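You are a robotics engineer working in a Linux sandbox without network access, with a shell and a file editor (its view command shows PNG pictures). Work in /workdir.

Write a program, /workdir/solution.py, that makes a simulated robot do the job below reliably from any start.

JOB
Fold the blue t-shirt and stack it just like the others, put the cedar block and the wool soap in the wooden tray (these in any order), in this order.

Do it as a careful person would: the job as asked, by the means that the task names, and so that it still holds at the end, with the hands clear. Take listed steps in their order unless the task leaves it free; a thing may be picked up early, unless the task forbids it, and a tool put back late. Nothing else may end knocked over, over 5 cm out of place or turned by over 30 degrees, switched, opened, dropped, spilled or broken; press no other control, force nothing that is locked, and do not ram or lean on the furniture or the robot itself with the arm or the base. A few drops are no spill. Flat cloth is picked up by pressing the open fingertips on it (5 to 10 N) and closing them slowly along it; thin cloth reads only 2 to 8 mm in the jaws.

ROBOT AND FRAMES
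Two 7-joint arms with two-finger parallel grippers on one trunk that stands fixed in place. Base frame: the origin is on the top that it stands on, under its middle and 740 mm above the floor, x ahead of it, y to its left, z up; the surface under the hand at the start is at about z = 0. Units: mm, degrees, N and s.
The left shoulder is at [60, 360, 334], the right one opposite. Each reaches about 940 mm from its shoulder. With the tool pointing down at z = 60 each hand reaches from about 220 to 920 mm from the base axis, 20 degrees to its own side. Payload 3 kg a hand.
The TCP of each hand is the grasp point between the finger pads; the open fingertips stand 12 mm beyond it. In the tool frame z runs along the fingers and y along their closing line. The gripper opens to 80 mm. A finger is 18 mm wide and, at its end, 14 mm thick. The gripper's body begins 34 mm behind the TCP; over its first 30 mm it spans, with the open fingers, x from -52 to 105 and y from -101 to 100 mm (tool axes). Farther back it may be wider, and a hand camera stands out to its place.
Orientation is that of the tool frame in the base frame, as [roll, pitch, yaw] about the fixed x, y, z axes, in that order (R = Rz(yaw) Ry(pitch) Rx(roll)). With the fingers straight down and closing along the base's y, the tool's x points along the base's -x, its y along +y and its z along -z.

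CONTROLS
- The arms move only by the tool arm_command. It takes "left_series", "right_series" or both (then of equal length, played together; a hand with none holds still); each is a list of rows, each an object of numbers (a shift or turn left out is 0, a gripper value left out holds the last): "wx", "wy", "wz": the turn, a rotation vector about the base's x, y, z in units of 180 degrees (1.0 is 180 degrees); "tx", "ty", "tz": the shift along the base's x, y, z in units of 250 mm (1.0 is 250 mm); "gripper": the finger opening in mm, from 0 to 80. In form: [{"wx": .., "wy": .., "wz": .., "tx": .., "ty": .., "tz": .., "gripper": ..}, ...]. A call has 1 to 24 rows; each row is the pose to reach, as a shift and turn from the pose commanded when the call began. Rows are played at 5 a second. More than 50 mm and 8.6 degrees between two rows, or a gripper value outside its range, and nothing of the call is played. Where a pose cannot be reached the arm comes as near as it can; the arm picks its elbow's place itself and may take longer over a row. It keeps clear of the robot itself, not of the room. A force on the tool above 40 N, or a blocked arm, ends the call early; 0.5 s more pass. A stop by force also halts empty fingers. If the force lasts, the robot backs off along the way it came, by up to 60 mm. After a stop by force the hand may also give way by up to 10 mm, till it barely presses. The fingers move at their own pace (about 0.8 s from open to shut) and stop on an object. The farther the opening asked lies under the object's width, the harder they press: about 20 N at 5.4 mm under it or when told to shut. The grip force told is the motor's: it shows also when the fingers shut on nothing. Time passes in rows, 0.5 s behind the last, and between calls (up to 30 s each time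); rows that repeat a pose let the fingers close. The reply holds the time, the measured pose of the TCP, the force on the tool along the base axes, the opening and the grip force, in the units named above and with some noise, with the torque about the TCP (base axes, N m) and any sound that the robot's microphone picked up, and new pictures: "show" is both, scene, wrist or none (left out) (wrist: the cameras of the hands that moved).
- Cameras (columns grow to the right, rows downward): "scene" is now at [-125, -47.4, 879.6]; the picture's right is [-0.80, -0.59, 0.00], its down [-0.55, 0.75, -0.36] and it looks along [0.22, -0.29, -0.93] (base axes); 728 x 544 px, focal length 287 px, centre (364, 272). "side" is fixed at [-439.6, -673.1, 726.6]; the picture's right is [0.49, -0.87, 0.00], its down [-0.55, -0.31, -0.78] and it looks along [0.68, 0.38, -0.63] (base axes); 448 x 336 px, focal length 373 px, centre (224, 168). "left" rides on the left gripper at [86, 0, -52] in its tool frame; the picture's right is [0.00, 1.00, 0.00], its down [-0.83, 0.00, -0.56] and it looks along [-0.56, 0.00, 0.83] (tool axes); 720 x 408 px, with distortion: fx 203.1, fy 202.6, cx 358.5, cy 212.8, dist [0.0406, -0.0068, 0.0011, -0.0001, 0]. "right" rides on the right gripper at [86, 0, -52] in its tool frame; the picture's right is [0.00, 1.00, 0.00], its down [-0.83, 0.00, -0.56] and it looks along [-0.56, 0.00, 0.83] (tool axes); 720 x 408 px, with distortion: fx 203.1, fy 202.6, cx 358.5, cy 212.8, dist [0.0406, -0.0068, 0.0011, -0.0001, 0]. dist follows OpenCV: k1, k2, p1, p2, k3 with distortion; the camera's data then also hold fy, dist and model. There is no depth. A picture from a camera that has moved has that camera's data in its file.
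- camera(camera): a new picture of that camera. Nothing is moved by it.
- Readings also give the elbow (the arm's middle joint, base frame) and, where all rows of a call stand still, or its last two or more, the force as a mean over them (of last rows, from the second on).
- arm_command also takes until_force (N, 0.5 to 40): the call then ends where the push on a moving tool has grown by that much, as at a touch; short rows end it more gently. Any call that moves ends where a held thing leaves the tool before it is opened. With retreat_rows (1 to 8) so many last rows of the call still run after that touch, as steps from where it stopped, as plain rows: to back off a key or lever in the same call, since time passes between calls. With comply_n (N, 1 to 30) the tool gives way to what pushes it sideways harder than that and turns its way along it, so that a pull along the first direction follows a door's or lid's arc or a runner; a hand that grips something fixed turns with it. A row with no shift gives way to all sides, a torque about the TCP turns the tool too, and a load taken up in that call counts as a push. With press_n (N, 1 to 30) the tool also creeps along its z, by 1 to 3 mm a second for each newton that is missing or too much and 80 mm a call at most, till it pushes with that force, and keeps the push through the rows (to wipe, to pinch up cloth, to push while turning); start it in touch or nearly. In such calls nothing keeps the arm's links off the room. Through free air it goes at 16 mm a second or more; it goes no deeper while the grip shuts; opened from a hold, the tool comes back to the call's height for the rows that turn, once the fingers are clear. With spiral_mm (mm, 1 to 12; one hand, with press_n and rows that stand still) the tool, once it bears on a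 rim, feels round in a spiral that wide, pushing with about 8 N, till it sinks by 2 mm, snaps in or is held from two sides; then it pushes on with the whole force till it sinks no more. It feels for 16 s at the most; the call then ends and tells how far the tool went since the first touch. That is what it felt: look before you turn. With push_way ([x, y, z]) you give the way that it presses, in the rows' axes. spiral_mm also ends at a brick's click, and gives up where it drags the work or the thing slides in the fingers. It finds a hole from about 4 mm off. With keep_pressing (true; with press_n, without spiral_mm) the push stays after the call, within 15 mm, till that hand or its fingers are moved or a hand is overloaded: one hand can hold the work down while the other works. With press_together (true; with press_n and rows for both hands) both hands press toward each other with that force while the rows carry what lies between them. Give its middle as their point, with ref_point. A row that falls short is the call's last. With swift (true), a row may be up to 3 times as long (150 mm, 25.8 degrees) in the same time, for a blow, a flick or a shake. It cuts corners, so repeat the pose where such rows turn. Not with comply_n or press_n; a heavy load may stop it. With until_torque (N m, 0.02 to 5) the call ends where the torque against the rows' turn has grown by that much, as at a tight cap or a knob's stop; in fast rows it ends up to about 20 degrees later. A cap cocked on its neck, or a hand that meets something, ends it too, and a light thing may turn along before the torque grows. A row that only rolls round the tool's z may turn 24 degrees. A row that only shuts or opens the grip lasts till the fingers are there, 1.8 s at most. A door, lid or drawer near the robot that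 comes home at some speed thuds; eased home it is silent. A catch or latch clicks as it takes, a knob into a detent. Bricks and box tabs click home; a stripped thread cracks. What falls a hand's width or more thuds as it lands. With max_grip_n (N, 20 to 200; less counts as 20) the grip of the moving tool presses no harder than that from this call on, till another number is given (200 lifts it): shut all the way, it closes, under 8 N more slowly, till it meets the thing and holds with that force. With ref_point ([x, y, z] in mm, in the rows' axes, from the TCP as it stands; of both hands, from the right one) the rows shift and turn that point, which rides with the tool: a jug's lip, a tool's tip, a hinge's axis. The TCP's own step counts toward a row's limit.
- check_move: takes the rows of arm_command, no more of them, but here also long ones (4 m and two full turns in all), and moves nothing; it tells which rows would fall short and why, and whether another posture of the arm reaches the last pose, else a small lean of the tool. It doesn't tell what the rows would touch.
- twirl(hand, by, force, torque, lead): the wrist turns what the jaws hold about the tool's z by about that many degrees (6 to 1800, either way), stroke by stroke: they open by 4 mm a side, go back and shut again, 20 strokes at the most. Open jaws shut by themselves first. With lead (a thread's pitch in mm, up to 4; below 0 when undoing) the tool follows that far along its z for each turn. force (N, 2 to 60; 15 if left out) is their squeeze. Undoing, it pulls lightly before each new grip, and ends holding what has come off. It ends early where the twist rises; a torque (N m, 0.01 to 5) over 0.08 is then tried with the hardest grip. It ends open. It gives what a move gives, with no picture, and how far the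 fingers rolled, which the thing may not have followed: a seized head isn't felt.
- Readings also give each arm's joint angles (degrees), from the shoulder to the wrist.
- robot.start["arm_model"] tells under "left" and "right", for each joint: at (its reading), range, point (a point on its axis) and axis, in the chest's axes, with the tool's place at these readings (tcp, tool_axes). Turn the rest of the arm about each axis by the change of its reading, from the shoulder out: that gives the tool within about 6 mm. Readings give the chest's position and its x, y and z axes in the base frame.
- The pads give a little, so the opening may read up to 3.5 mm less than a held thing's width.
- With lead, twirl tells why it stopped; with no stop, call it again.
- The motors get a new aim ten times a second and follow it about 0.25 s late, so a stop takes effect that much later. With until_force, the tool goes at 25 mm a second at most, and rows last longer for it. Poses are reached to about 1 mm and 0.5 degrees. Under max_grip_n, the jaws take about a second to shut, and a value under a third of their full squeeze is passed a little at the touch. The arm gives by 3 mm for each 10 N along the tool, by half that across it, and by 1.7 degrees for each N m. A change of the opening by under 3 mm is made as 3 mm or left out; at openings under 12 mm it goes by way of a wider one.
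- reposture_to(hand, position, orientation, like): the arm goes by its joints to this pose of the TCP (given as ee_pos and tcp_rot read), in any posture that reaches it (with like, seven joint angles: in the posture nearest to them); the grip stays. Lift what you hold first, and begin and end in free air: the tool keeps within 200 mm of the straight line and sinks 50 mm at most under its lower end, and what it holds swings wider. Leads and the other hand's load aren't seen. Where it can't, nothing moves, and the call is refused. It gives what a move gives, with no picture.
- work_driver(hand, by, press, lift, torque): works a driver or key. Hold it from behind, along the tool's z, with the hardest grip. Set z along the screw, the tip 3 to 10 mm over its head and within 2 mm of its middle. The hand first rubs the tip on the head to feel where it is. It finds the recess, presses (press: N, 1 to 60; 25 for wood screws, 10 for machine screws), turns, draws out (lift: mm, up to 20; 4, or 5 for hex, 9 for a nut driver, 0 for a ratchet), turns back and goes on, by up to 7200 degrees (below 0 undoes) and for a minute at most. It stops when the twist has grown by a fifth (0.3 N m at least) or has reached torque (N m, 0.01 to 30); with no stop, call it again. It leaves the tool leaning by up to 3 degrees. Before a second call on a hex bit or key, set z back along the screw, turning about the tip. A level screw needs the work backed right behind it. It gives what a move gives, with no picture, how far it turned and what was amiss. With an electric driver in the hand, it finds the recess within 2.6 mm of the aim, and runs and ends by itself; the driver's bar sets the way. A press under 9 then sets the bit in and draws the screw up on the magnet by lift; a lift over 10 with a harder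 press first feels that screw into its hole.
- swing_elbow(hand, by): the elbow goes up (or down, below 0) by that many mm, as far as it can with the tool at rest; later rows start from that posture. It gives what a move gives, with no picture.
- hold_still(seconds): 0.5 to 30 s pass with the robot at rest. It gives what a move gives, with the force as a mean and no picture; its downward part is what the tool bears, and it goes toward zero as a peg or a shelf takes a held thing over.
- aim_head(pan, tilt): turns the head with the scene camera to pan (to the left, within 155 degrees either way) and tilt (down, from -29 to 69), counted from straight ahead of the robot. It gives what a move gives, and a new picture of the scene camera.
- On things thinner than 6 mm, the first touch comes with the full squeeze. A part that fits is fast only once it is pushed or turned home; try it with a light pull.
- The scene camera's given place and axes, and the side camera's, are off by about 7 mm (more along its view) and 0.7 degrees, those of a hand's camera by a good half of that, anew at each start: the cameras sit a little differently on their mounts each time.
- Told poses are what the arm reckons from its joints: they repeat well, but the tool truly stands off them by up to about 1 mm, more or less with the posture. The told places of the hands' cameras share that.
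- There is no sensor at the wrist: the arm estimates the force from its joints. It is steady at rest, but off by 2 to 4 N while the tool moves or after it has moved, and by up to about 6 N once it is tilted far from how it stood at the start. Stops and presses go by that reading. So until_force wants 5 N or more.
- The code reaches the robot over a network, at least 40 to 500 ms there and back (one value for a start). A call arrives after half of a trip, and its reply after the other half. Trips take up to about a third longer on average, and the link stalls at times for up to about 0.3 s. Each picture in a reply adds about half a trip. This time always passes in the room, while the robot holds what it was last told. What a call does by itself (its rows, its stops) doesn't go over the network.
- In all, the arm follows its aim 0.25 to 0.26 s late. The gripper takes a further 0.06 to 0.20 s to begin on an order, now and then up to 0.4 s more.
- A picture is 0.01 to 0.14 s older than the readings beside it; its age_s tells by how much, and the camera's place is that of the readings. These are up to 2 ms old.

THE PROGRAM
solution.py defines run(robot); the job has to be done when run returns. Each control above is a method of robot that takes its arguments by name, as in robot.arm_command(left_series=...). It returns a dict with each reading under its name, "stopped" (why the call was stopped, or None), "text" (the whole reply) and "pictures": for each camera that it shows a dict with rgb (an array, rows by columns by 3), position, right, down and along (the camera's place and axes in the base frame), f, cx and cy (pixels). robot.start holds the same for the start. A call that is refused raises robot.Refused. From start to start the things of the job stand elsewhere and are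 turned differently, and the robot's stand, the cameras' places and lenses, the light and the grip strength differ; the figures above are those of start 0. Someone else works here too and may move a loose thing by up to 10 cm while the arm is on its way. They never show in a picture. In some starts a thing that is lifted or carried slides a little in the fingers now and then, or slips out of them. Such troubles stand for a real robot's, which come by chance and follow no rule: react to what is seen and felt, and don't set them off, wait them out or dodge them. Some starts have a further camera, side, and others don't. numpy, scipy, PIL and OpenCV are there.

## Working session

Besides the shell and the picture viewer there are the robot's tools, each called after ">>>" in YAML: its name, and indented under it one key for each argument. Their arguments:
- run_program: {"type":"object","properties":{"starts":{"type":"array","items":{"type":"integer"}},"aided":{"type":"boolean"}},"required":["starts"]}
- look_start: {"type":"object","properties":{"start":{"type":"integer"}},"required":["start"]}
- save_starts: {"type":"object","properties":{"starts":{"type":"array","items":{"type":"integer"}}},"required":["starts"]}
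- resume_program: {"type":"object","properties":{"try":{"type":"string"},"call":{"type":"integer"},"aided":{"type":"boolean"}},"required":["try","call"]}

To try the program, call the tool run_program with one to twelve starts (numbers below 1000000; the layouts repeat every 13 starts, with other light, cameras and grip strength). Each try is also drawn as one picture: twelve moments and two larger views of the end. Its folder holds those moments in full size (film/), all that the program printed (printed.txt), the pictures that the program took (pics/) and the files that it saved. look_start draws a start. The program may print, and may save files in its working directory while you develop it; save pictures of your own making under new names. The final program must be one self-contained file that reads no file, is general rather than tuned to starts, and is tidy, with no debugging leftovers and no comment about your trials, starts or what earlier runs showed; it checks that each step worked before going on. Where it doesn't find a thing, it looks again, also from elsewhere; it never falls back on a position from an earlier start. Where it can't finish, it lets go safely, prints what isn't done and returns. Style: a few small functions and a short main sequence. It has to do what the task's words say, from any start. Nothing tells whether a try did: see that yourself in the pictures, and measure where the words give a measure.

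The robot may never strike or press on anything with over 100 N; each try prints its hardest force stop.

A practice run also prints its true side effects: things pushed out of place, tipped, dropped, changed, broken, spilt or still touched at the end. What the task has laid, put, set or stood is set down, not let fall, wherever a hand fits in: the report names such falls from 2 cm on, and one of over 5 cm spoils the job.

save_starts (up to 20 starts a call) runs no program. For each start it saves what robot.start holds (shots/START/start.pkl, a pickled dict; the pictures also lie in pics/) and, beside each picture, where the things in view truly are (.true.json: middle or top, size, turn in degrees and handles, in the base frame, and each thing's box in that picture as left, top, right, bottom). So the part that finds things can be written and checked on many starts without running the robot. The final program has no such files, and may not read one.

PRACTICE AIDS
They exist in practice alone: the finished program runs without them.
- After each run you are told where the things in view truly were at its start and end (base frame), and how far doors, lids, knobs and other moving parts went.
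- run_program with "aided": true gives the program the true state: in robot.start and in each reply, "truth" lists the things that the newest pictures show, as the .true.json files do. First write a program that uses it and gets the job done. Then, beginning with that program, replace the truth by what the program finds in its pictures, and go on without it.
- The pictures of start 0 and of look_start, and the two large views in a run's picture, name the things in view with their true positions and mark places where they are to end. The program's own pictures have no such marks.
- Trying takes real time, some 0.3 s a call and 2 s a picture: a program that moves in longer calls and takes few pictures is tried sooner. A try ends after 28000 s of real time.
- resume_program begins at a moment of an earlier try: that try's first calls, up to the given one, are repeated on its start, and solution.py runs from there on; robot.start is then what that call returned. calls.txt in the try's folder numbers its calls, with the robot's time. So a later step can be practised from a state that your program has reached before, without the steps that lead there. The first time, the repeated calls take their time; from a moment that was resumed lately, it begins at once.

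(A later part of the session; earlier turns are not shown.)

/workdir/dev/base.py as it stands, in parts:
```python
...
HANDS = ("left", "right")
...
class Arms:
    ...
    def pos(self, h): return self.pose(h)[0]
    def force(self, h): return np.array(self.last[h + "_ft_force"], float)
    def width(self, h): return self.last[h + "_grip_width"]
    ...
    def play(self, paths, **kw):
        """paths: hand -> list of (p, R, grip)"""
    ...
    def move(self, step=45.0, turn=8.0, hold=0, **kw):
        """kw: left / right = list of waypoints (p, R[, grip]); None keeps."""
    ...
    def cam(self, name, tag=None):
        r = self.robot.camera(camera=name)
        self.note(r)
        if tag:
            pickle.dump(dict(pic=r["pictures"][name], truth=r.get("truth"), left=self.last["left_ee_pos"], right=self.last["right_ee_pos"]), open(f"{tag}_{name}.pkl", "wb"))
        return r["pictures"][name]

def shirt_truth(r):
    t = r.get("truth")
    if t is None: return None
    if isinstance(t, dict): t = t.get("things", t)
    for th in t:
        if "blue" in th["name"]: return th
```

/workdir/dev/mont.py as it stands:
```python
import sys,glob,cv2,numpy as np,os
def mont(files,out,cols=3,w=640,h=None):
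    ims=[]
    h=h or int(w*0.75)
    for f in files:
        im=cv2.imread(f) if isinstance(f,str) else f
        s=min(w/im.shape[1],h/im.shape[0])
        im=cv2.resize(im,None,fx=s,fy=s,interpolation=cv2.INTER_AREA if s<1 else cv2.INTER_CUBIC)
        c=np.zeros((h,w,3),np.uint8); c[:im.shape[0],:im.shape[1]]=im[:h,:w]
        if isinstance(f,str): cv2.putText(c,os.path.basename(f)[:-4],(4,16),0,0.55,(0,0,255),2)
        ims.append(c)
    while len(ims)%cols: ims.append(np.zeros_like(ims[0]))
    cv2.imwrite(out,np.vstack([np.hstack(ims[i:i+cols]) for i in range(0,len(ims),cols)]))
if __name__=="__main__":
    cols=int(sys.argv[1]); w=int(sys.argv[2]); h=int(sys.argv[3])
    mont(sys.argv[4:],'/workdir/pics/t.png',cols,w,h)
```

View /workdir/pics/t.png

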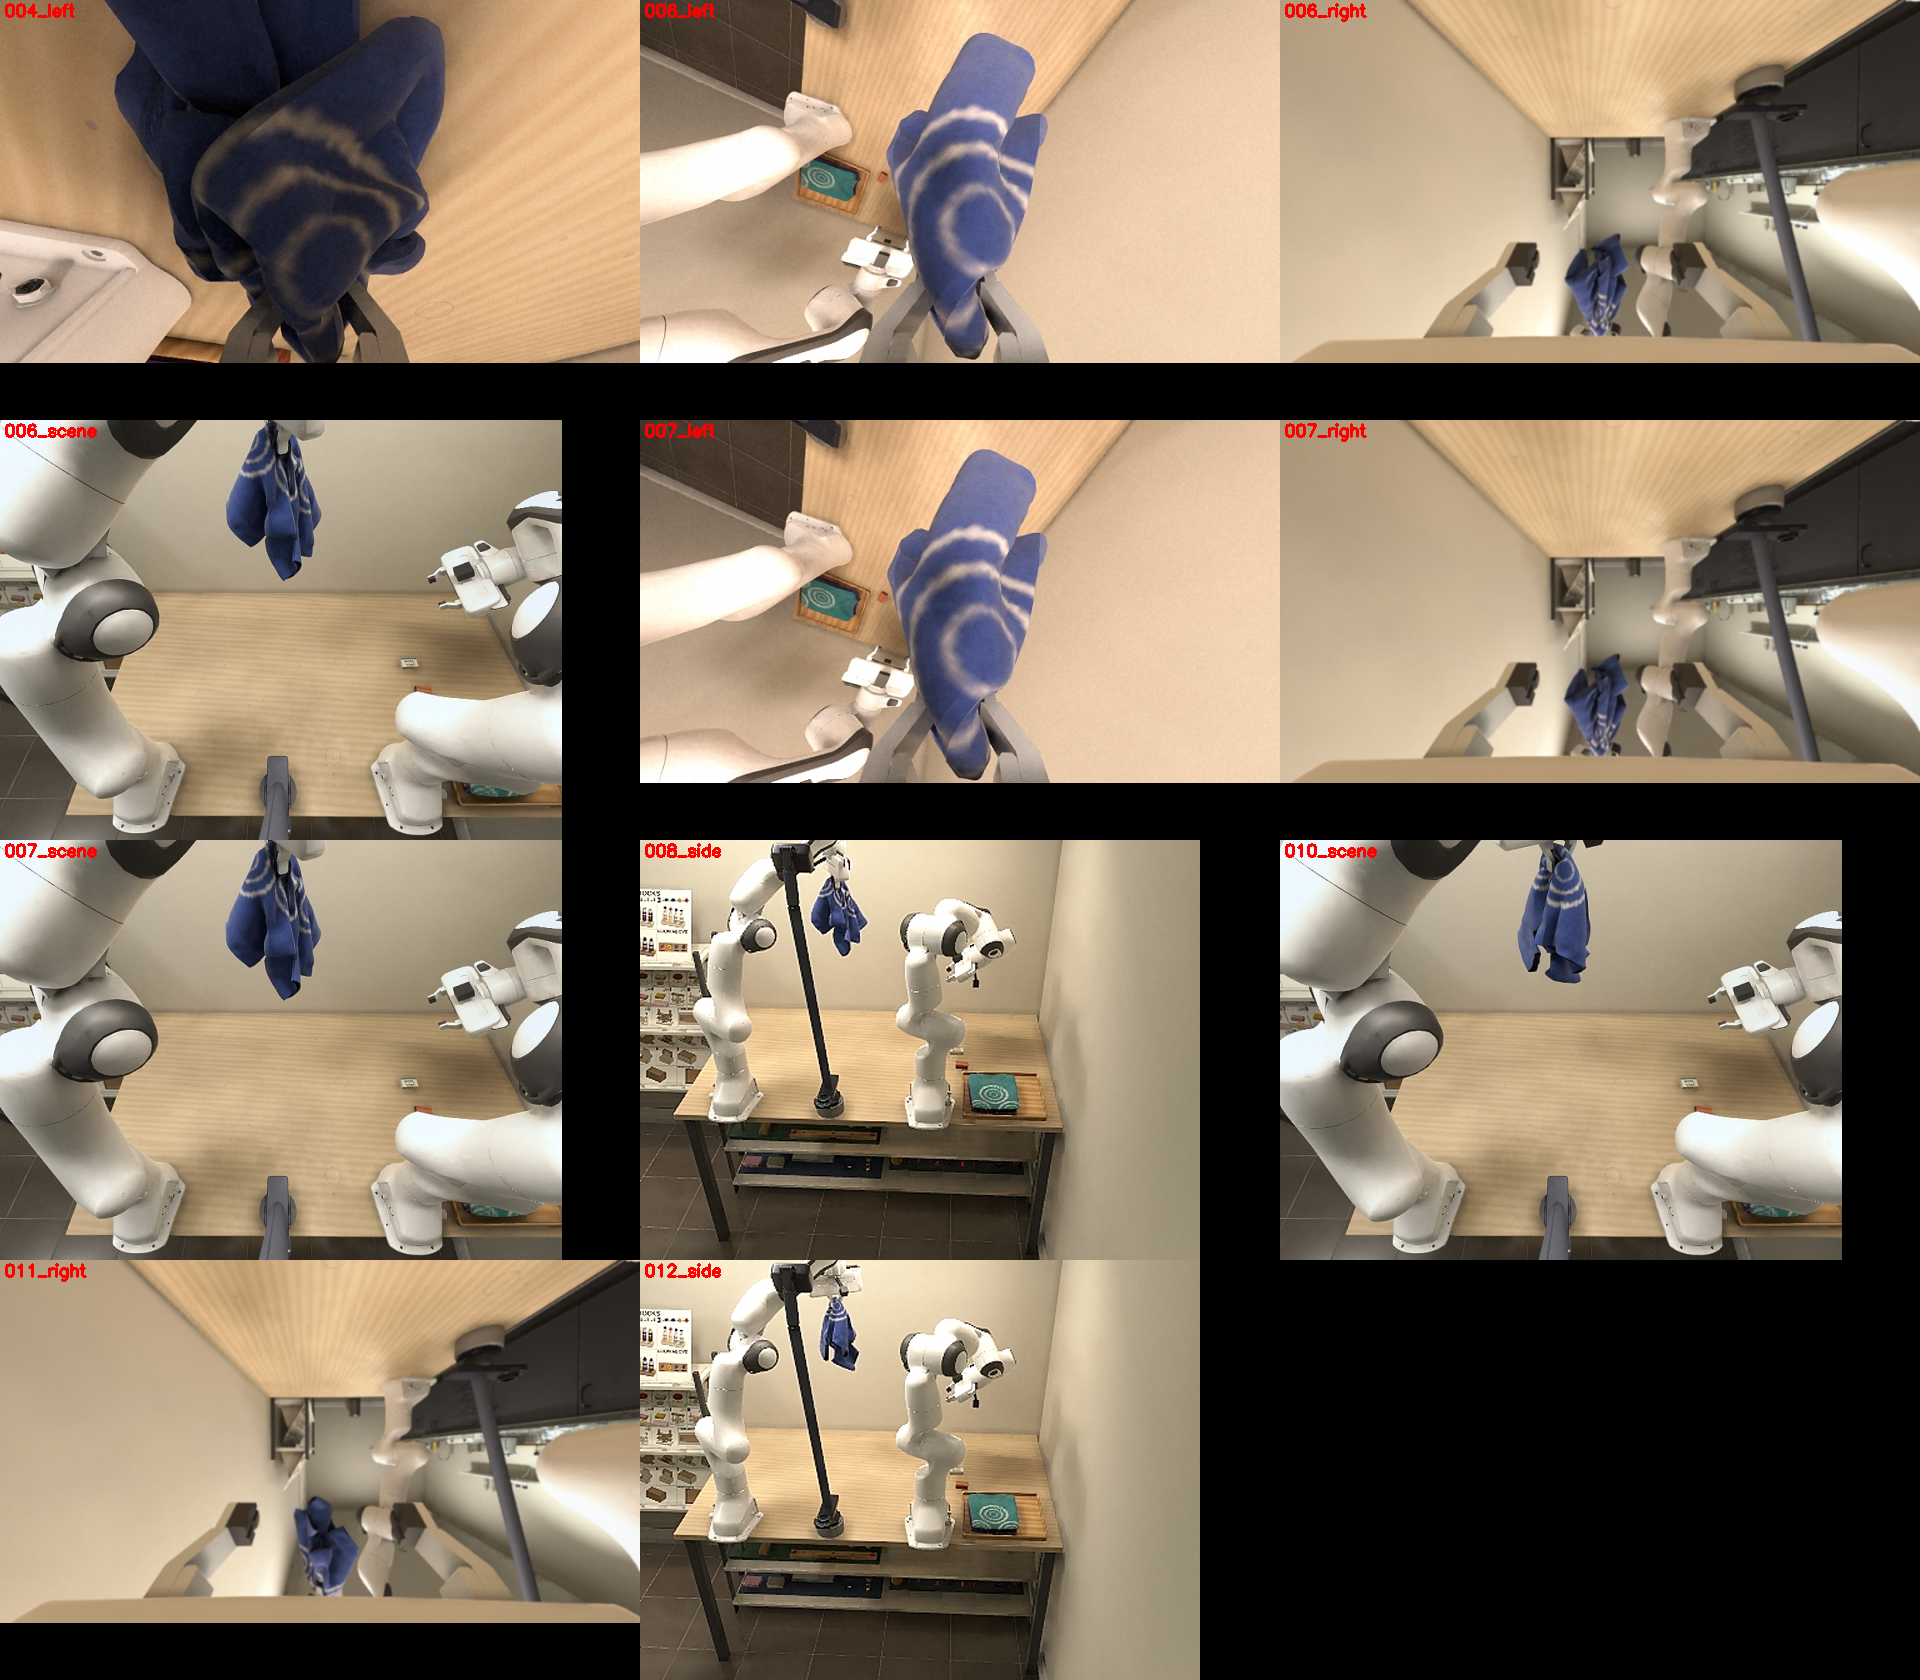

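```bash
cd /workdir; cat > dev/kin.py <<'EOF'
import pickle, numpy as np
from scipy.spatial.transform import Rotation as Rot
S=pickle.load(open('/workdir/shots/0/start.pkl','rb'))
M=S['arm_model']; CH=np.array([0,0,334.])
def rodr(a,t):
    K=np.array([[0,-a[2],a[1]],[a[2],0,-a[0]],[-a[1],a[0],0]])
    return np.eye(3)+np.sin(t)*K+(1-np.cos(t))*K@K
def fk(h,q):
    m=M[h]; R=np.eye(3); t=np.zeros(3); pts=[]; axs=[]
    for i in range(7):
        a=np.array(m['axis'][i]); a=a/np.linalg.norm(a); p=np.array(m['point'][i])
        pts.append(R@p+t+CH); axs.append(R@a)
        Ri=rodr(a,np.radians(q[i]-m['at'][i]))
        t=R@(p-Ri@p)+t; R=R@Ri
    return R@np.array(m['tcp'])+t+CH, R@np.array(m['tool_axes']).T, np.array(pts), np.array(axs)
def ik(h,p,R,q0,iters=100,ns=0.02):
    rng=np.array(M[h]['range']); q=np.array(q0,float); Rm=R.as_matrix(); mid=rng.mean(1); half=(rng[:,1]-rng[:,0])/2
    for k in range(iters):
        P,Rc,pts,axs=fk(h,q)
        e=np.r_[(p-P)/300,Rot.from_matrix(Rm@Rc.T).as_rotvec()]
        J=np.vstack([np.cross(axs,P-pts).T/300,axs.T])
        w=np.ones(7)
        for _ in range(3):
            Jw=J*w
            Ji=Jw.T@np.linalg.inv(Jw@Jw.T+1e-4*np.eye(6))
            g=-((q-mid)/half)**5*ns*5; g[2]-=ns*np.radians(q[2])
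            if k>iters-15: g*=0
            dq=np.degrees(Ji@e+(np.eye(7)-Ji@Jw)@(g*w))
            blk=((q>=rng[:,1]-1e-6)&(dq>0))|((q<=rng[:,0]+1e-6)&(dq<0))
            if not (blk&(w>0)).any(): break
            w[blk]=0
        dq*=min(1,10/max(1e-9,np.abs(dq).max()))
        q=np.clip(q+dq,rng[:,0],rng[:,1])
        if np.abs(dq).max()<0.01: break
    P,Rc,pts,axs=fk(h,q)
    return q,np.linalg.norm(p-P),np.degrees(Rot.from_matrix(Rm@Rc.T).magnitude()),pts
def down(yaw=0.0, tilt=0.0):
    return (Rot.from_euler("z", yaw, degrees=True) * Rot.from_euler("y", 180 - tilt, degrees=True))
HOME={'left':[16.6,-36.2,-17.6,148.8,-11.3,66.6,6.8],'right':[-27.6,-44.1,-0.9,152.9,-0.7,71.3,-28.1]}
def follow(h,ways,q=None,verbose=True):
    q=np.array(HOME[h] if q is None else q,float)
    P,Rc,_,_=fk(h,q); R0=Rot.from_matrix(Rc)
    for p,R in ways:
        p=np.array(p,float); rv=(R*R0.inv()).as_rotvec()
        n=int(max(1,np.linalg.norm(p-P)/40,np.degrees(np.linalg.norm(rv))/10)); worst=0
        for i in range(1,n+1):
            q,e,a,pts=ik(h,P+(p-P)*i/n,Rot.from_rotvec(rv*i/n)*R0,q,iters=30); worst=max(worst,e)
        if verbose: print(h,p,'err %.1f %.1f worst %.1f'%(e,a,worst),np.round(q).astype(int),'elbow',np.round(pts[3]),'wrist',np.round(pts[4]))
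        P,R0=p,R
    return q
EOF
cat > dev/geo.py <<'EOF'
import json,cv2,numpy as np
def load(path):
    p=json.load(open(path[:-4]+'.json')); p={k:(np.array(v) if isinstance(v,list) else v) for k,v in p.items()}
    p['rgb']=cv2.imread(path)[...,::-1].copy(); return p
def Kof(p): return np.array([[p['f'],0,p['cx']],[0,p.get('fy',p['f']),p['cy']],[0,0,1.]])
def project(p,P):
    P=np.asarray(P,float); d=P-p['position']
    z=np.maximum(d@p['along'],1e-3); x=d@p['right']/z; y=d@p['down']/z
    if 'dist' in p:
        k1,k2,p1,p2,k3=p['dist']; r2=np.minimum(x*x+y*y,6); s=1+k1*r2+k2*r2*r2+k3*r2**3
        x,y=x*s+2*p1*x*y+p2*(r2+2*x*x), y*s+p1*(r2+2*y*y)+2*p2*x*y
    return np.stack([x*p['f']+p['cx'],y*p.get('fy',p['f'])+p['cy']],-1)
def rays(p,uv):
    uv=np.asarray(uv,float).reshape(-1,1,2)
    n=cv2.undistortPoints(uv,Kof(p),np.array(p.get('dist',np.zeros(5)),float)).reshape(-1,2)
    return n[:,:1]*p['right']+n[:,1:]*p['down']+p['along']
def onplane(p,uv,z=0):
    d=rays(p,uv); return p['position']+d*((z-p['position'][2])/d[:,2])[:,None]
def top(p,x0=-100,x1=800,y0=-900,y1=550,s=1.0,z=0,grid=False):
    X,Y=np.meshgrid(np.arange(x1,x0,-s),np.arange(y1,y0,-s),indexing='ij')
    uv=project(p,np.stack([X,Y,np.full_like(X,z,dtype=float)],-1)).astype(np.float32)
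    im=cv2.remap(p['rgb'],uv[...,0],uv[...,1],cv2.INTER_CUBIC)
    if grid:
        for x in range(int(np.ceil(x0/100))*100,int(x1),100):
            r=int((x1-x)/s); im[r:r+1,::4]=(255,0,0); cv2.putText(im,str(x),(2,r-2),0,0.4,(255,0,0),1)
        for y in range(int(np.ceil(y0/100))*100,int(y1),100):
            c=int((y1-y)/s); im[::4,c:c+1]=(255,0,0); cv2.putText(im,str(y),(c+2,12),0,0.4,(255,0,0),1)
    return im
EOF
cd dev; python3 -c "
from geo import *
a=top(load('../runs/003_start5/pics/002_right.png'),grid=True,s=1.5);b=top(load('../runs/003_start5/pics/002_left.png'),grid=True,s=1.5)
c=top(load('../runs/003_start5/pics/005_right.png'),grid=True,s=1.5);d=top(load('../runs/004_start5/pics/010_scene.png'),grid=True,s=1.5)
cv2.imwrite('../pics/t.png',np.vstack([np.hstack([a,b]),np.hstack([c,d])])[...,::-1])
from kin import *
follow('right',[([400,-450,250],down(0)),([330,-600,200],down(0,-34)),([215,-600,70],down(0,-45)),([100,-600,300],down(0,-0)),([0,-600,280],down(0,-20)),([215,-600,70],down(0,-60))])
follow('right',[([400,-450,250],down(0)),([330,-600,200],down(-60)),([215,-600,70],down(-60)),([100,-600,300],down(-60)),([0,-600,280],down(-60)),([215,-600,70],down(-60)),([110,-730,30],down(-90))])
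"
```

```text
right [ 400. -450.  250.] err 0.0 0.0 worst 0.0 [-21 -29   6 160   4  48 -18] elbow [ -10. -323.  651.] wrist [ 316. -423.  457.]
right [ 330. -600.  200.] err 0.0 0.0 worst 0.0 [-33  -3   0 142 -19  71 -22] elbow [ 115. -396.  654.] wrist [ 378. -567.  417.]
right [ 215. -600.   70.] err 0.0 0.0 worst 0.0 [-39  12  -4 153 -34  57 -13] elbow [ 171. -456.  626.] wrist [ 301. -580.  277.]
right [ 100. -600.  300.] err 0.0 0.0 worst 0.0 [-56 -65 -24 170 -22  74 -61] elbow [-108. -168.  538.] wrist [  57. -523.  507.]
right [   0. -600.  280.] err 0.0 0.0 worst 0.0 [-68 -63 -22 172 -40  77 -66] elbow [ -60. -144.  548.] wrist [  37. -520.  487.]
right [ 215. -600.   70.] err 0.0 0.0 worst 0.0 [-36  21  -1 144 -34  72 -10] elbow [ 212. -475.  599.] wrist [ 351. -585.  249.]
right [ 400. -450.  250.] err 0.0 0.0 worst 0.0 [-21 -29   6 160   4  48 -18] elbow [ -10. -323.  651.] wrist [ 316. -423.  457.]
right [ 330. -600.  200.] err 0.0 0.0 worst 0.0 [-43 -19   2 162   1  38  18] elbow [  41. -340.  659.] wrist [ 265. -541.  407.]
right [ 215. -600.   70.] err 5.0 0.6 worst 5.0 [-46   0 -11 174   0   7   3] elbow [ 105. -430.  650.] wrist [ 171. -532.  277.]
right [ 100. -600.  300.] err 0.0 0.0 worst 0.0 [-40 -73 -37 168 -36  83  13] elbow [-188. -216.  490.] wrist [  40. -535.  507.]
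right [   0. -600.  280.] err 0.0 0.0 worst 0.0 [-62 -73 -41 170 -40  81  -9] elbow [-120. -135.  488.] wrist [ -31. -518.  487.]
right [ 215. -600.   70.] err 0.0 0.0 worst 4.0 [  13  -61 -100  167  -92   59   58] elbow [-197. -502.  477.] wrist [ 127. -597.  277.]
right [ 110. -730.   30.] err 0.0 0.0 worst 0.0 [   9  -61 -111  150  -92   55   64] elbow [-216. -482.  459.] wrist [  31. -692.  237.]
```

View /workdir/pics/t.png

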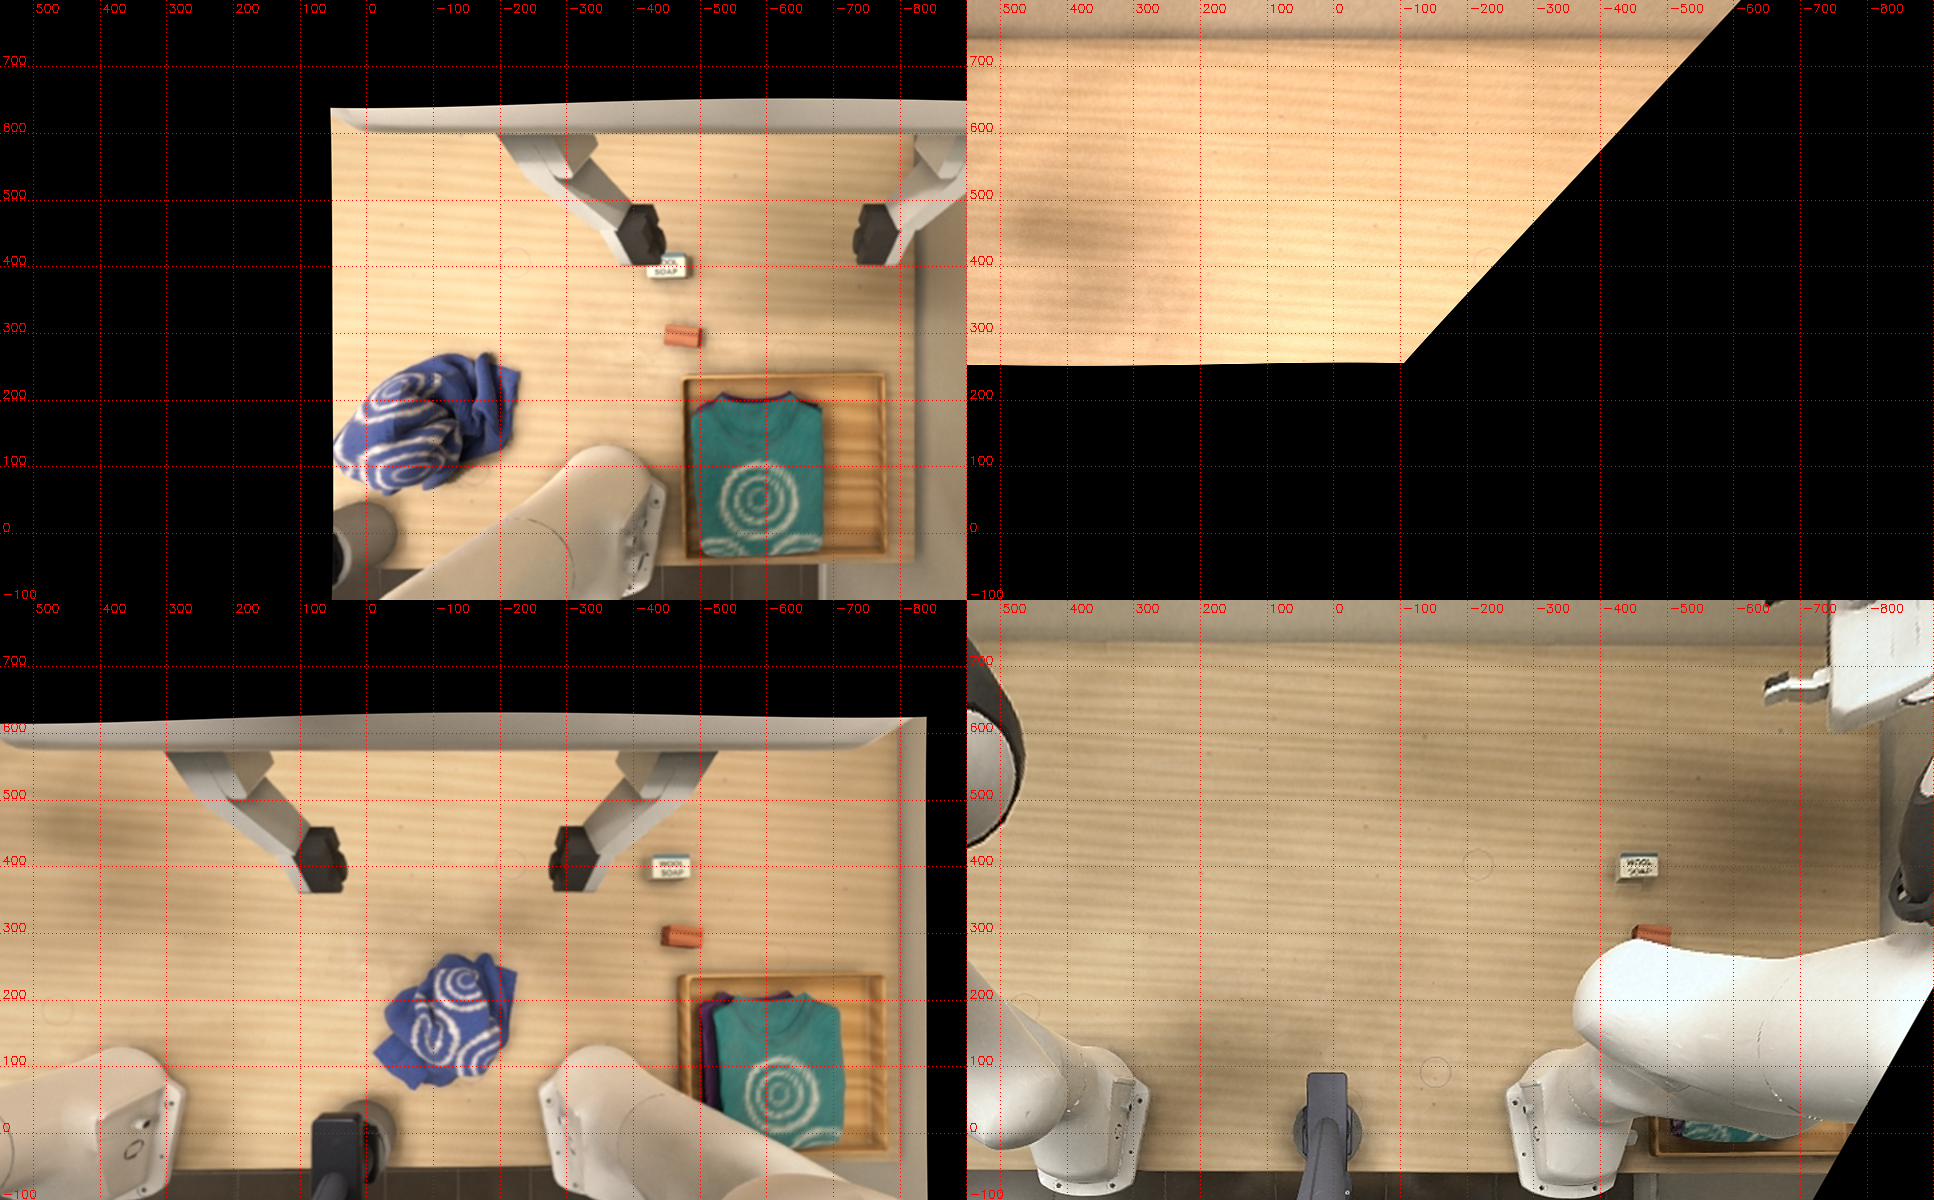

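```bash
cd /workdir; cat >> dev/base.py <<'EOF'

def project(p,P):
    P=np.asarray(P,float); d=P-p['position']
    z=np.maximum(d@p['along'],1e-3); x=d@p['right']/z; y=d@p['down']/z
    if 'dist' in p:
        k1,k2,p1,p2,k3=p['dist']; r2=np.minimum(x*x+y*y,6); s=1+k1*r2+k2*r2*r2+k3*r2**3
        x,y=x*s+2*p1*x*y+p2*(r2+2*x*x), y*s+p1*(r2+2*y*y)+2*p2*x*y
    return np.stack([x*p['f']+p['cx'],y*p.get('fy',p['f'])+p['cy']],-1)

def blue_points(pic, z=3.0, s=2.0):
    X,Y=np.meshgrid(np.arange(60,740,s),np.arange(-420,560,s),indexing='ij')
    P=np.stack([X,Y,np.full_like(X,z)],-1)
    uv=project(pic,P).astype(np.float32)
    im=cv2.GaussianBlur(cv2.remap(pic['rgb'],uv[...,0],uv[...,1],cv2.INTER_LINEAR),(0,0),1).astype(float)
    m=((im[...,2]-im[...,0])/(im.sum(-1)+30)>0.07).astype(np.uint8)
    n,lab,st,_=cv2.connectedComponentsWithStats(m)
    keep=np.isin(lab,[i for i in range(1,n) if st[i,4]>200])
    return P[keep][:,:2]

def rep(A, tag, r):
    s = shirt_truth(r)
    print(tag, r["time"], r["stopped"], [(np.round(A.pos(h)).astype(int).tolist(), A.width(h), A.force(h).tolist()) for h in HANDS], s and [np.array(s[k]).astype(int).tolist() for k in ("own_corners", "neck", "top_z")], s and s["lies_open"])

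def pinch(A, spots, opening=50, press=7):
    """spots: hand -> (xy, R)"""
    A.move(**{h: [([*xy, 60], R, opening), ([*xy, 17], R)] for h, (xy, R) in spots.items()})
    rows = {h: [(A.cmd[h][0], R, opening)] * 3 + [(A.cmd[h][0], R, g) for g in np.linspace(opening, 0, 7)[1:]] + [(A.cmd[h][0], R, 0)] for h, (xy, R) in spots.items()}
    r = A.play(rows, press_n=press, show="wrist")
    rep(A, "pinched", r)
    return r
EOF
cat > dev/e1.py <<'EOF'
def run(robot):
    A = Arms(robot)
    r = robot.aim_head(pan=0, tilt=60)
    r = A.move(left=[([185, -140, 200], down(-60)), ([185, -140, 70], down(-60))], right=([380, -450, 250], down(0)))
    r = A.move(left=(None, None, 0))
    rep(A, "shut", r)
    r = A.move(left=[([230, -130, 330], down(-50)), ([430, -130, 290], down(0)), ([430, 150, 70], down(0))], show="scene")
    rep(A, "drag", r)
    P = blue_points(r["pictures"]["scene"])
    tip = P[P[:, 1] < P[:, 1].min() + 4].mean(0)
    near = P[np.linalg.norm(P - tip, axis=1) < 35].mean(0)
    d = (near - tip) / np.linalg.norm(near - tip)
    yaw = math.degrees(math.atan2(d[1], d[0]))
    print("tip", tip, yaw)
    A.move(left=[(None, None, 80), ([430, 200, 200], None)], right=([*tip, 150], down(yaw)))
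    pinch(A, {"right": (tip + 18 * d, down(yaw))})
    r = A.move(right=[([430, 0, 300], None), ([430, 150, 620], down(60))], left=([380, 480, 250], down(0)), show="scene")
    rep(A, "hang", r)
    A.cam("side")
    r = A.move(right=[([430, 200, 560], None), ([430, -330, 50], down(90))], show="scene")
    rep(A, "drag", r)
    P = blue_points(r["pictures"]["scene"])
    tip = P[P[:, 1] > P[:, 1].max() - 4].mean(0)
    near = P[np.linalg.norm(P - tip, axis=1) < 35].mean(0)
    d = (near - tip) / np.linalg.norm(near - tip)
    yaw = math.degrees(math.atan2(d[1], d[0]))
    print("tip", tip, yaw)
    A.move(left=([*tip, 150], down(yaw)))
    pinch(A, {"left": (tip + 18 * d, down(yaw))})
    L = np.linalg.norm(A.pos("left") - A.pos("right"))
    r = A.move(left=([330, L / 2, 400], down(-90)), right=([330, -L / 2, 400], down(90)), show="both")
    rep(A, "lifted", r)
    A.cam("side")
    for k in range(6):
        L += 10
        r = A.move(left=([330, L / 2, 400], down(-90)), right=([330, -L / 2, 400], down(90)), hold=1)
        rep(A, "stretch", r)
        if A.force("right")[1] - A.force("left")[1] > 10: break
    A.cam("scene")
    L -= 10
    r = A.move(left=[([300, L / 2, 280], None), ([620, L / 2, 25], None)], right=[([300, -L / 2, 280], None), ([620, -L / 2, 25], None)], show="scene")
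    rep(A, "laid", r)
EOF
cat dev/base.py dev/e1.py > solution.py
```

```text
(no output)
```

>>> run_program:
  starts: [5,9]
  aided: true

```text
start 5: the program ran to its end; ended at 50 s after 23 calls; force stops 1, the hardest at 40 N; side effects: dyed tee is still touched; picture: runs/005_start5/film.png
truly, at the start (base frame, mm): blue tie-dyed t-shirt middle [172.0, -134.0, 32.0], its own corners (two of the hem, then the upper outer ends) [[251.0, -129.0, 1.0], [179.0, -139.0, 1.0], [123.0, -36.0, 1.0], [227.0, -211.0, 1.0]], the middle of its top edge [88.0, -112.0, 5.0], 21% lying open; cedar block middle [296.0, -481.0, 10.0], turned -96.0 degrees; market tray top [106.0, -631.0, 6.0], turned -89.0 degrees; wool soap middle [400.0, -459.0, 10.0], turned -89.0 degrees; folded teal t-shirt middle [102.0, -595.0, 37.0], turned -89.0 degrees; folded purple t-shirt middle [110.0, -593.0, 16.0], turned -90.0 degrees; wooden tray middle [106.0, -631.0, 11.0], turned -89.0 degrees
truly, at the end (base frame, mm): blue tie-dyed t-shirt middle [515.0, 276.0, 21.0], its own corners (two of the hem, then the upper outer ends) [[458.0, 262.0, 13.0], [395.0, 303.0, 4.0], [365.0, 210.0, 5.0], [478.0, 305.0, 1.0]], the middle of its top edge [456.0, 243.0, 20.0], 25% lying open; cedar block middle [296.0, -481.0, 10.0], turned -96.0 degrees; wool soap middle [400.0, -459.0, 10.0], turned -89.0 degrees
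0.4]), ([430, 142, 605], 42.2, [1.0, 0.7, 0.0])] [[[417, 43, 2], [360, -10, 2], [429, -93, 1], [444, 16, 1]], [476, -41, 9], 66] 0.29
short right [ 430. -330.   50.] [428.1 170.  580.6] n: row 2 (row 2: the arm is stretched; short by 37.0 mm and 0.0 degrees)
right joints allow a turn about the tool's z of: [120.0, -210.0]
chest position: [0.0, 0.1, 334.0]
chest axes: [[1.0, 0.0, 0.0], [0.0, 1.0, 0.0], [0.0, 0.0, 1.0]]
head pan, tilt: [0.1, 60.0]
stops so far: 1, the hardest at 40 N
drag 26.2 None [([380, 480, 250], 79.8, [1.1, 0.0, 0.1]), ([428, 170, 581], 42.2, [0.5, -0.1, 2.2])] [[[417, 43, 2], [360, -10, 2], [429, -93, 1], [444, 16, 1]], [476, -41, 9], 66] 0.29
tip [460.5 188.5] -76.2885958881102
pinched 35.2 None [([466, 171, 20], 3.0, [1.5, 1.5, 7.4]), ([428, 170, 581], 42.2, [0.8, -0.6, 1.0])] [[[417, 44, 3], [336, 8, 2], [431, -91, 1], [444, 16, 1]], [477, -40, 9], 51] 0.29
lifted 39.7 None [([330, 280, 398], 2.7, [1.3, -0.8, 0.9]), ([330, -281, 400], 42.2, [-0.8, 1.7, 1.6])] [[[336, 251, 203], [298, 306, 140], [298, 196, 109], [351, 278, 196]], [343, 213, 189], 409] 0.14
stretch 41.1 None [([330, 285, 399], 2.7, [2.4, -2.0, 1.6]), ([330, -286, 400], 42.2, [1.2, 0.6, 1.9])] [[[340, 256, 204], [306, 311, 139], [300, 206, 108], [355, 283, 197]], [346, 218, 190], 410] 0.13
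stretch 42.1 None [([330, 290, 398], 2.7, [2.1, -2.3, 0.5]), ([330, -291, 400], 42.2, [-0.2, 0.2, 0.9])] [[[339, 259, 204], [304, 313, 139], [297, 209, 108], [354, 286, 196]], [347, 222, 190], 410] 0.14
stretch 43.1 None [([330, 295, 398], 2.7, [1.4, -1.4, 0.0]), ([330, -297, 400], 42.2, [0.7, 1.2, 1.1])] [[[338, 265, 203], [302, 318, 139], [297, 214, 108], [353, 292, 196]], [346, 227, 189], 409] 0.14
stretch 44.1 None [([330, 301, 398], 2.7, [-0.8, -2.2, 2.0]), ([330, -302, 400], 42.2, [1.0, 1.0, 0.2])] [[[338, 270, 203], [302, 325, 139], [298, 221, 108], [353, 297, 196]], [345, 233, 189], 409] 0.14
stretch 45.2 None [([330, 305, 398], 2.7, [-1.9, -2.5, 1.1]), ([330, -306, 400], 42.2, [0.2, 1.0, 0.2])] [[[338, 274, 204], [303, 328, 139], [297, 223, 109], [353, 301, 196]], [345, 237, 190], 410] 0.14
stretch 46.2 None [([330, 310, 398], 2.7, [-1.1, -2.1, 1.4]), ([330, -311, 400], 42.2, [0.9, 1.4, 0.4])] [[[338, 280, 204], [303, 333, 139], [298, 229, 108], [353, 307, 196]], [345, 242, 190], 409] 0.14
laid 49.6 None [([620, 306, 24], 3.0, [-1.0, 0.6, 2.1]), ([620, -306, 25], 42.2, [0.1, 1.0, 1.3])] [[[458, 262, 13], [395, 303, 4], [365, 210, 5], [478, 305, 1]], [456, 243, 20], 54] 0.25

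start 9: the program crashed; ended at 38 s after 13 calls; force stops 2, the hardest at 42 N; side effects: dyed tee is still touched; picture: runs/005_start9/film.png
truly, at the start (base frame, mm): blue tie-dyed t-shirt middle [172.0, -134.0, 32.0], its own corners (two of the hem, then the upper outer ends) [[251.0, -129.0, 1.0], [179.0, -139.0, 1.0], [123.0, -36.0, 1.0], [227.0, -211.0, 1.0]], the middle of its top edge [88.0, -112.0, 5.0], 21% lying open; cedar block middle [289.0, -445.0, 10.0], turned -101.0 degrees; wool soap middle [377.0, -483.0, 10.0], turned -63.0 degrees; folded teal t-shirt middle [103.0, -596.0, 37.0], turned -90.0 degrees; folded purple t-shirt middle [111.0, -595.0, 16.0], turned -91.0 degrees; wooden tray middle [107.0, -632.0, 11.0], turned -90.0 degrees
truly, at the end (base frame, mm): blue tie-dyed t-shirt middle [438.0, 188.0, 293.0], its own corners (two of the hem, then the upper outer ends) [[397.0, 159.0, 72.0], [484.0, 182.0, 231.0], [428.0, 168.0, 557.0], [503.0, 191.0, 95.0]], the middle of its top edge [413.0, 118.0, 320.0], 10% lying open; cedar block middle [289.0, -445.0, 10.0], turned -101.0 degrees; wool soap middle [377.0, -483.0, 10.0], turned -63.0 degrees
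[227, -211, 1]], [87, -112, 5], 94] 0.2
drag 13.4 None [([429, 150, 70], 4.0, [-0.3, -1.5, -0.4]), ([379, -450, 250], 80.0, [2.8, 1.3, 2.3])] [[[414, 26, 4], [358, -8, 2], [465, -95, 8], [447, -13, 1]], [472, -34, 15], 93] 0.27
tip [ 505.66666667 -106.66666667] 105.09418884113069
pinched 24.3 None [([429, 200, 200], 80.0, [1.3, 0.9, 0.2]), ([501, -89, 15], 2.0, [2.1, 2.6, 6.2])] [[[414, 25, 6], [347, -6, 2], [486, -93, 0], [449, -13, 1]], [479, -34, 13], 61] 0.28
short right [430. 150. 620.] [429.1 144.4 606.6] retched; short by 12.0 mm and 1.0 degrees)
left joints allow a turn about the tool's z of: [230.0, -190.0]
right joints allow a turn about the tool's z of: [130.0, -200.0]
chest position: [-0.1, -0.2, 334.2]
chest axes: [[1.0, 0.0, 0.0], [0.0, 1.0, 0.0], [0.0, 0.0, 1.0]]
head pan, tilt: [-0.1, 59.9]
hang 29.0 None [([380, 480, 250], 80.0, [-1.2, 1.2, 1.2]), ([429, 144, 607], 1.9, [2.0, 1.1, -0.7])] [[[389, 128, 98], [479, 137, 256], [425, 143, 583], [500, 139, 121]], [399, 92, 348], 604] 0.1
short right [ 430. -330.   50.] [428.1 170.6 581.5] h, approached as far as the arm can: row 2 (row 2: the arm is stretched; short by 37.0 mm and 0.0 degrees)
right joints allow a turn about the tool's z of: [130.0, -200.0]
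chest position: [-0.1, -0.2, 334.2]
chest axes: [[1.0, 0.0, 0.0], [0.0, 1.0, 0.0], [0.0, 0.0, 1.0]]
head pan, tilt: [-0.1, 59.9]
drag 31.2 None [([380, 480, 250], 80.0, [-1.2, -0.7, 0.5]), ([428, 171, 582], 1.9, [1.5, 2.0, -0.3])] [[[396, 183, 71], [482, 194, 231], [428, 168, 557], [502, 209, 96]], [414, 125, 318], 578] 0.11
tip [729.55555556 384.77777778] -141.4341338361336
Traceback (most recent call last):
  File "solution.py", line 149, in run
    pinch(A, {"left": (tip + 18 * d, down(yaw))})
    ~~~~~^^^^^^^^^^^^^^^^^^^^^^^^^^^^^^^^^^^^^^^^
  File "solution.py", line 118, in pinch
    r = A.play(rows, press_n=press, show="wrist")
  File "solution.py", line 47, in play
    r = self.note(self.robot.arm_command(**args, **kw))
                  ~~~~~~~~~~~~~~~~~~~~~~^^^^^^^^^^^^^^
Refused: row 1 steps farther than a row can; nothing moved
```

```bash
ls -lt --time-style=full-iso /workdir/runs | head -5
```

```text
total 20
drwxr-xr-x 4 agent agent 4096 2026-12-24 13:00:49.462809704 +0000 005_start5
drwxr-xr-x 4 agent agent 4096 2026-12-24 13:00:06.294809704 +0000 005_start9
drwxr-xr-x 4 agent agent 4096 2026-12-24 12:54:37.234809704 +0000 004_start5
drwxr-xr-x 4 agent agent 4096 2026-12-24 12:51:19.350809704 +0000 003_start5
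```

```bash
cd /workdir; head -12 runs/005_start5/printed.txt | cut -c1-260; cat runs/005_start5/calls.txt | tr '\n' ';'; echo; cat runs/005_start9/calls.txt | tr '\n' ';'; python3 dev/mont.py 3 640 420 $(ls runs/005_start5/pics/*.png | tail -n +6 | head -3) $(ls runs/005_start9/pics/*.png | tail -n +6|head -6)
```

```text
shut 7.9 None [([185, -140, 70], 4.6, [-0.9, -0.2, 2.0]), ([380, -450, 250], 80.2, [-1.0, 1.1, 0.8])] [[[252, -129, 2], [178, -138, 1], [123, -36, 1], [227, -211, 1]], [88, -112, 5], 95] 0.2
drag 12.9 None [([430, 150, 70], 4.6, [0.9, -0.2, 1.8]), ([380, -450, 250], 80.2, [0.0, 1.8, 0.8])] [[[417, 43, 2], [370, -11, 2], [428, -92, 6], [444, 16, 1]], [476, -40, 10], 95] 0.26
tip [435.6 -86.8] 92.20645179234339
pinched 20.4 stopped in row 4 (right hand): the force on the tool passed its limit at 40 N (the readings are from after the stop); the commanded pose is now the measured one [([430, 200, 200], 79.8, [-0.4, -2.4, -0.7]), ([434, -69, 13], 42.2, [0.7, -0.6, 1.9])
short right [430. 150. 620.] [429.9 142.5 604.9] )
left joints allow a turn about the tool's z of: [230.0, -190.0]
right joints allow a turn about the tool's z of: [120.0, -210.0]
chest position: [0.0, 0.1, 334.0]
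chest axes: [[1.0, 0.0001, 0.0], [-0.0001, 1.0, 0.0], [0.0, 0.0, 1.0]]
head pan, tilt: [0.1, 60.0]
stops so far: 1, the hardest at 40 N
hang 24.5 None [([380, 480, 250], 79.8, [1.0, -0.2, 0.4]), ([430, 142, 605], 42.2, [1.0, 0.7, 0.0])] [[[417, 43, 2], [360, -10, 2], [429, -93, 1], [444, 16, 1]], [476, -41, 9], 66] 0.29
1 1.7 s aim_head;2 4.9 s arm_command;3 7.9 s arm_command;4 12.9 s arm_command;5 16.9 s arm_command;6 18.4 s arm_command;7 20.4 s arm_command;8 24.5 s arm_command;9 24.7 s camera;10 26.2 s arm_command;11 29.8 s arm_command;12 31.2 s arm_command;13 35.2 s arm_command;14 39.7 s arm_command;15 40.0 s camera;16 41.1 s arm_command;17 42.1 s arm_command;18 43.1 s arm_command;19 44.1 s arm_command;20 45.2 s arm_command;21 46.2 s arm_command;22 46.3 s camera;23 49.6 s arm_command;
1 1.9 s aim_head;2 5.5 s arm_command;3 8.3 s arm_command;4 13.4 s arm_command;5 18.3 s arm_command;6 20.1 s arm_command;7 24.3 s arm_command;8 29.0 s arm_command;9 29.7 s camera;10 31.2 s arm_command;11 35.5 s arm_command;12 36.8 s arm_command;
```

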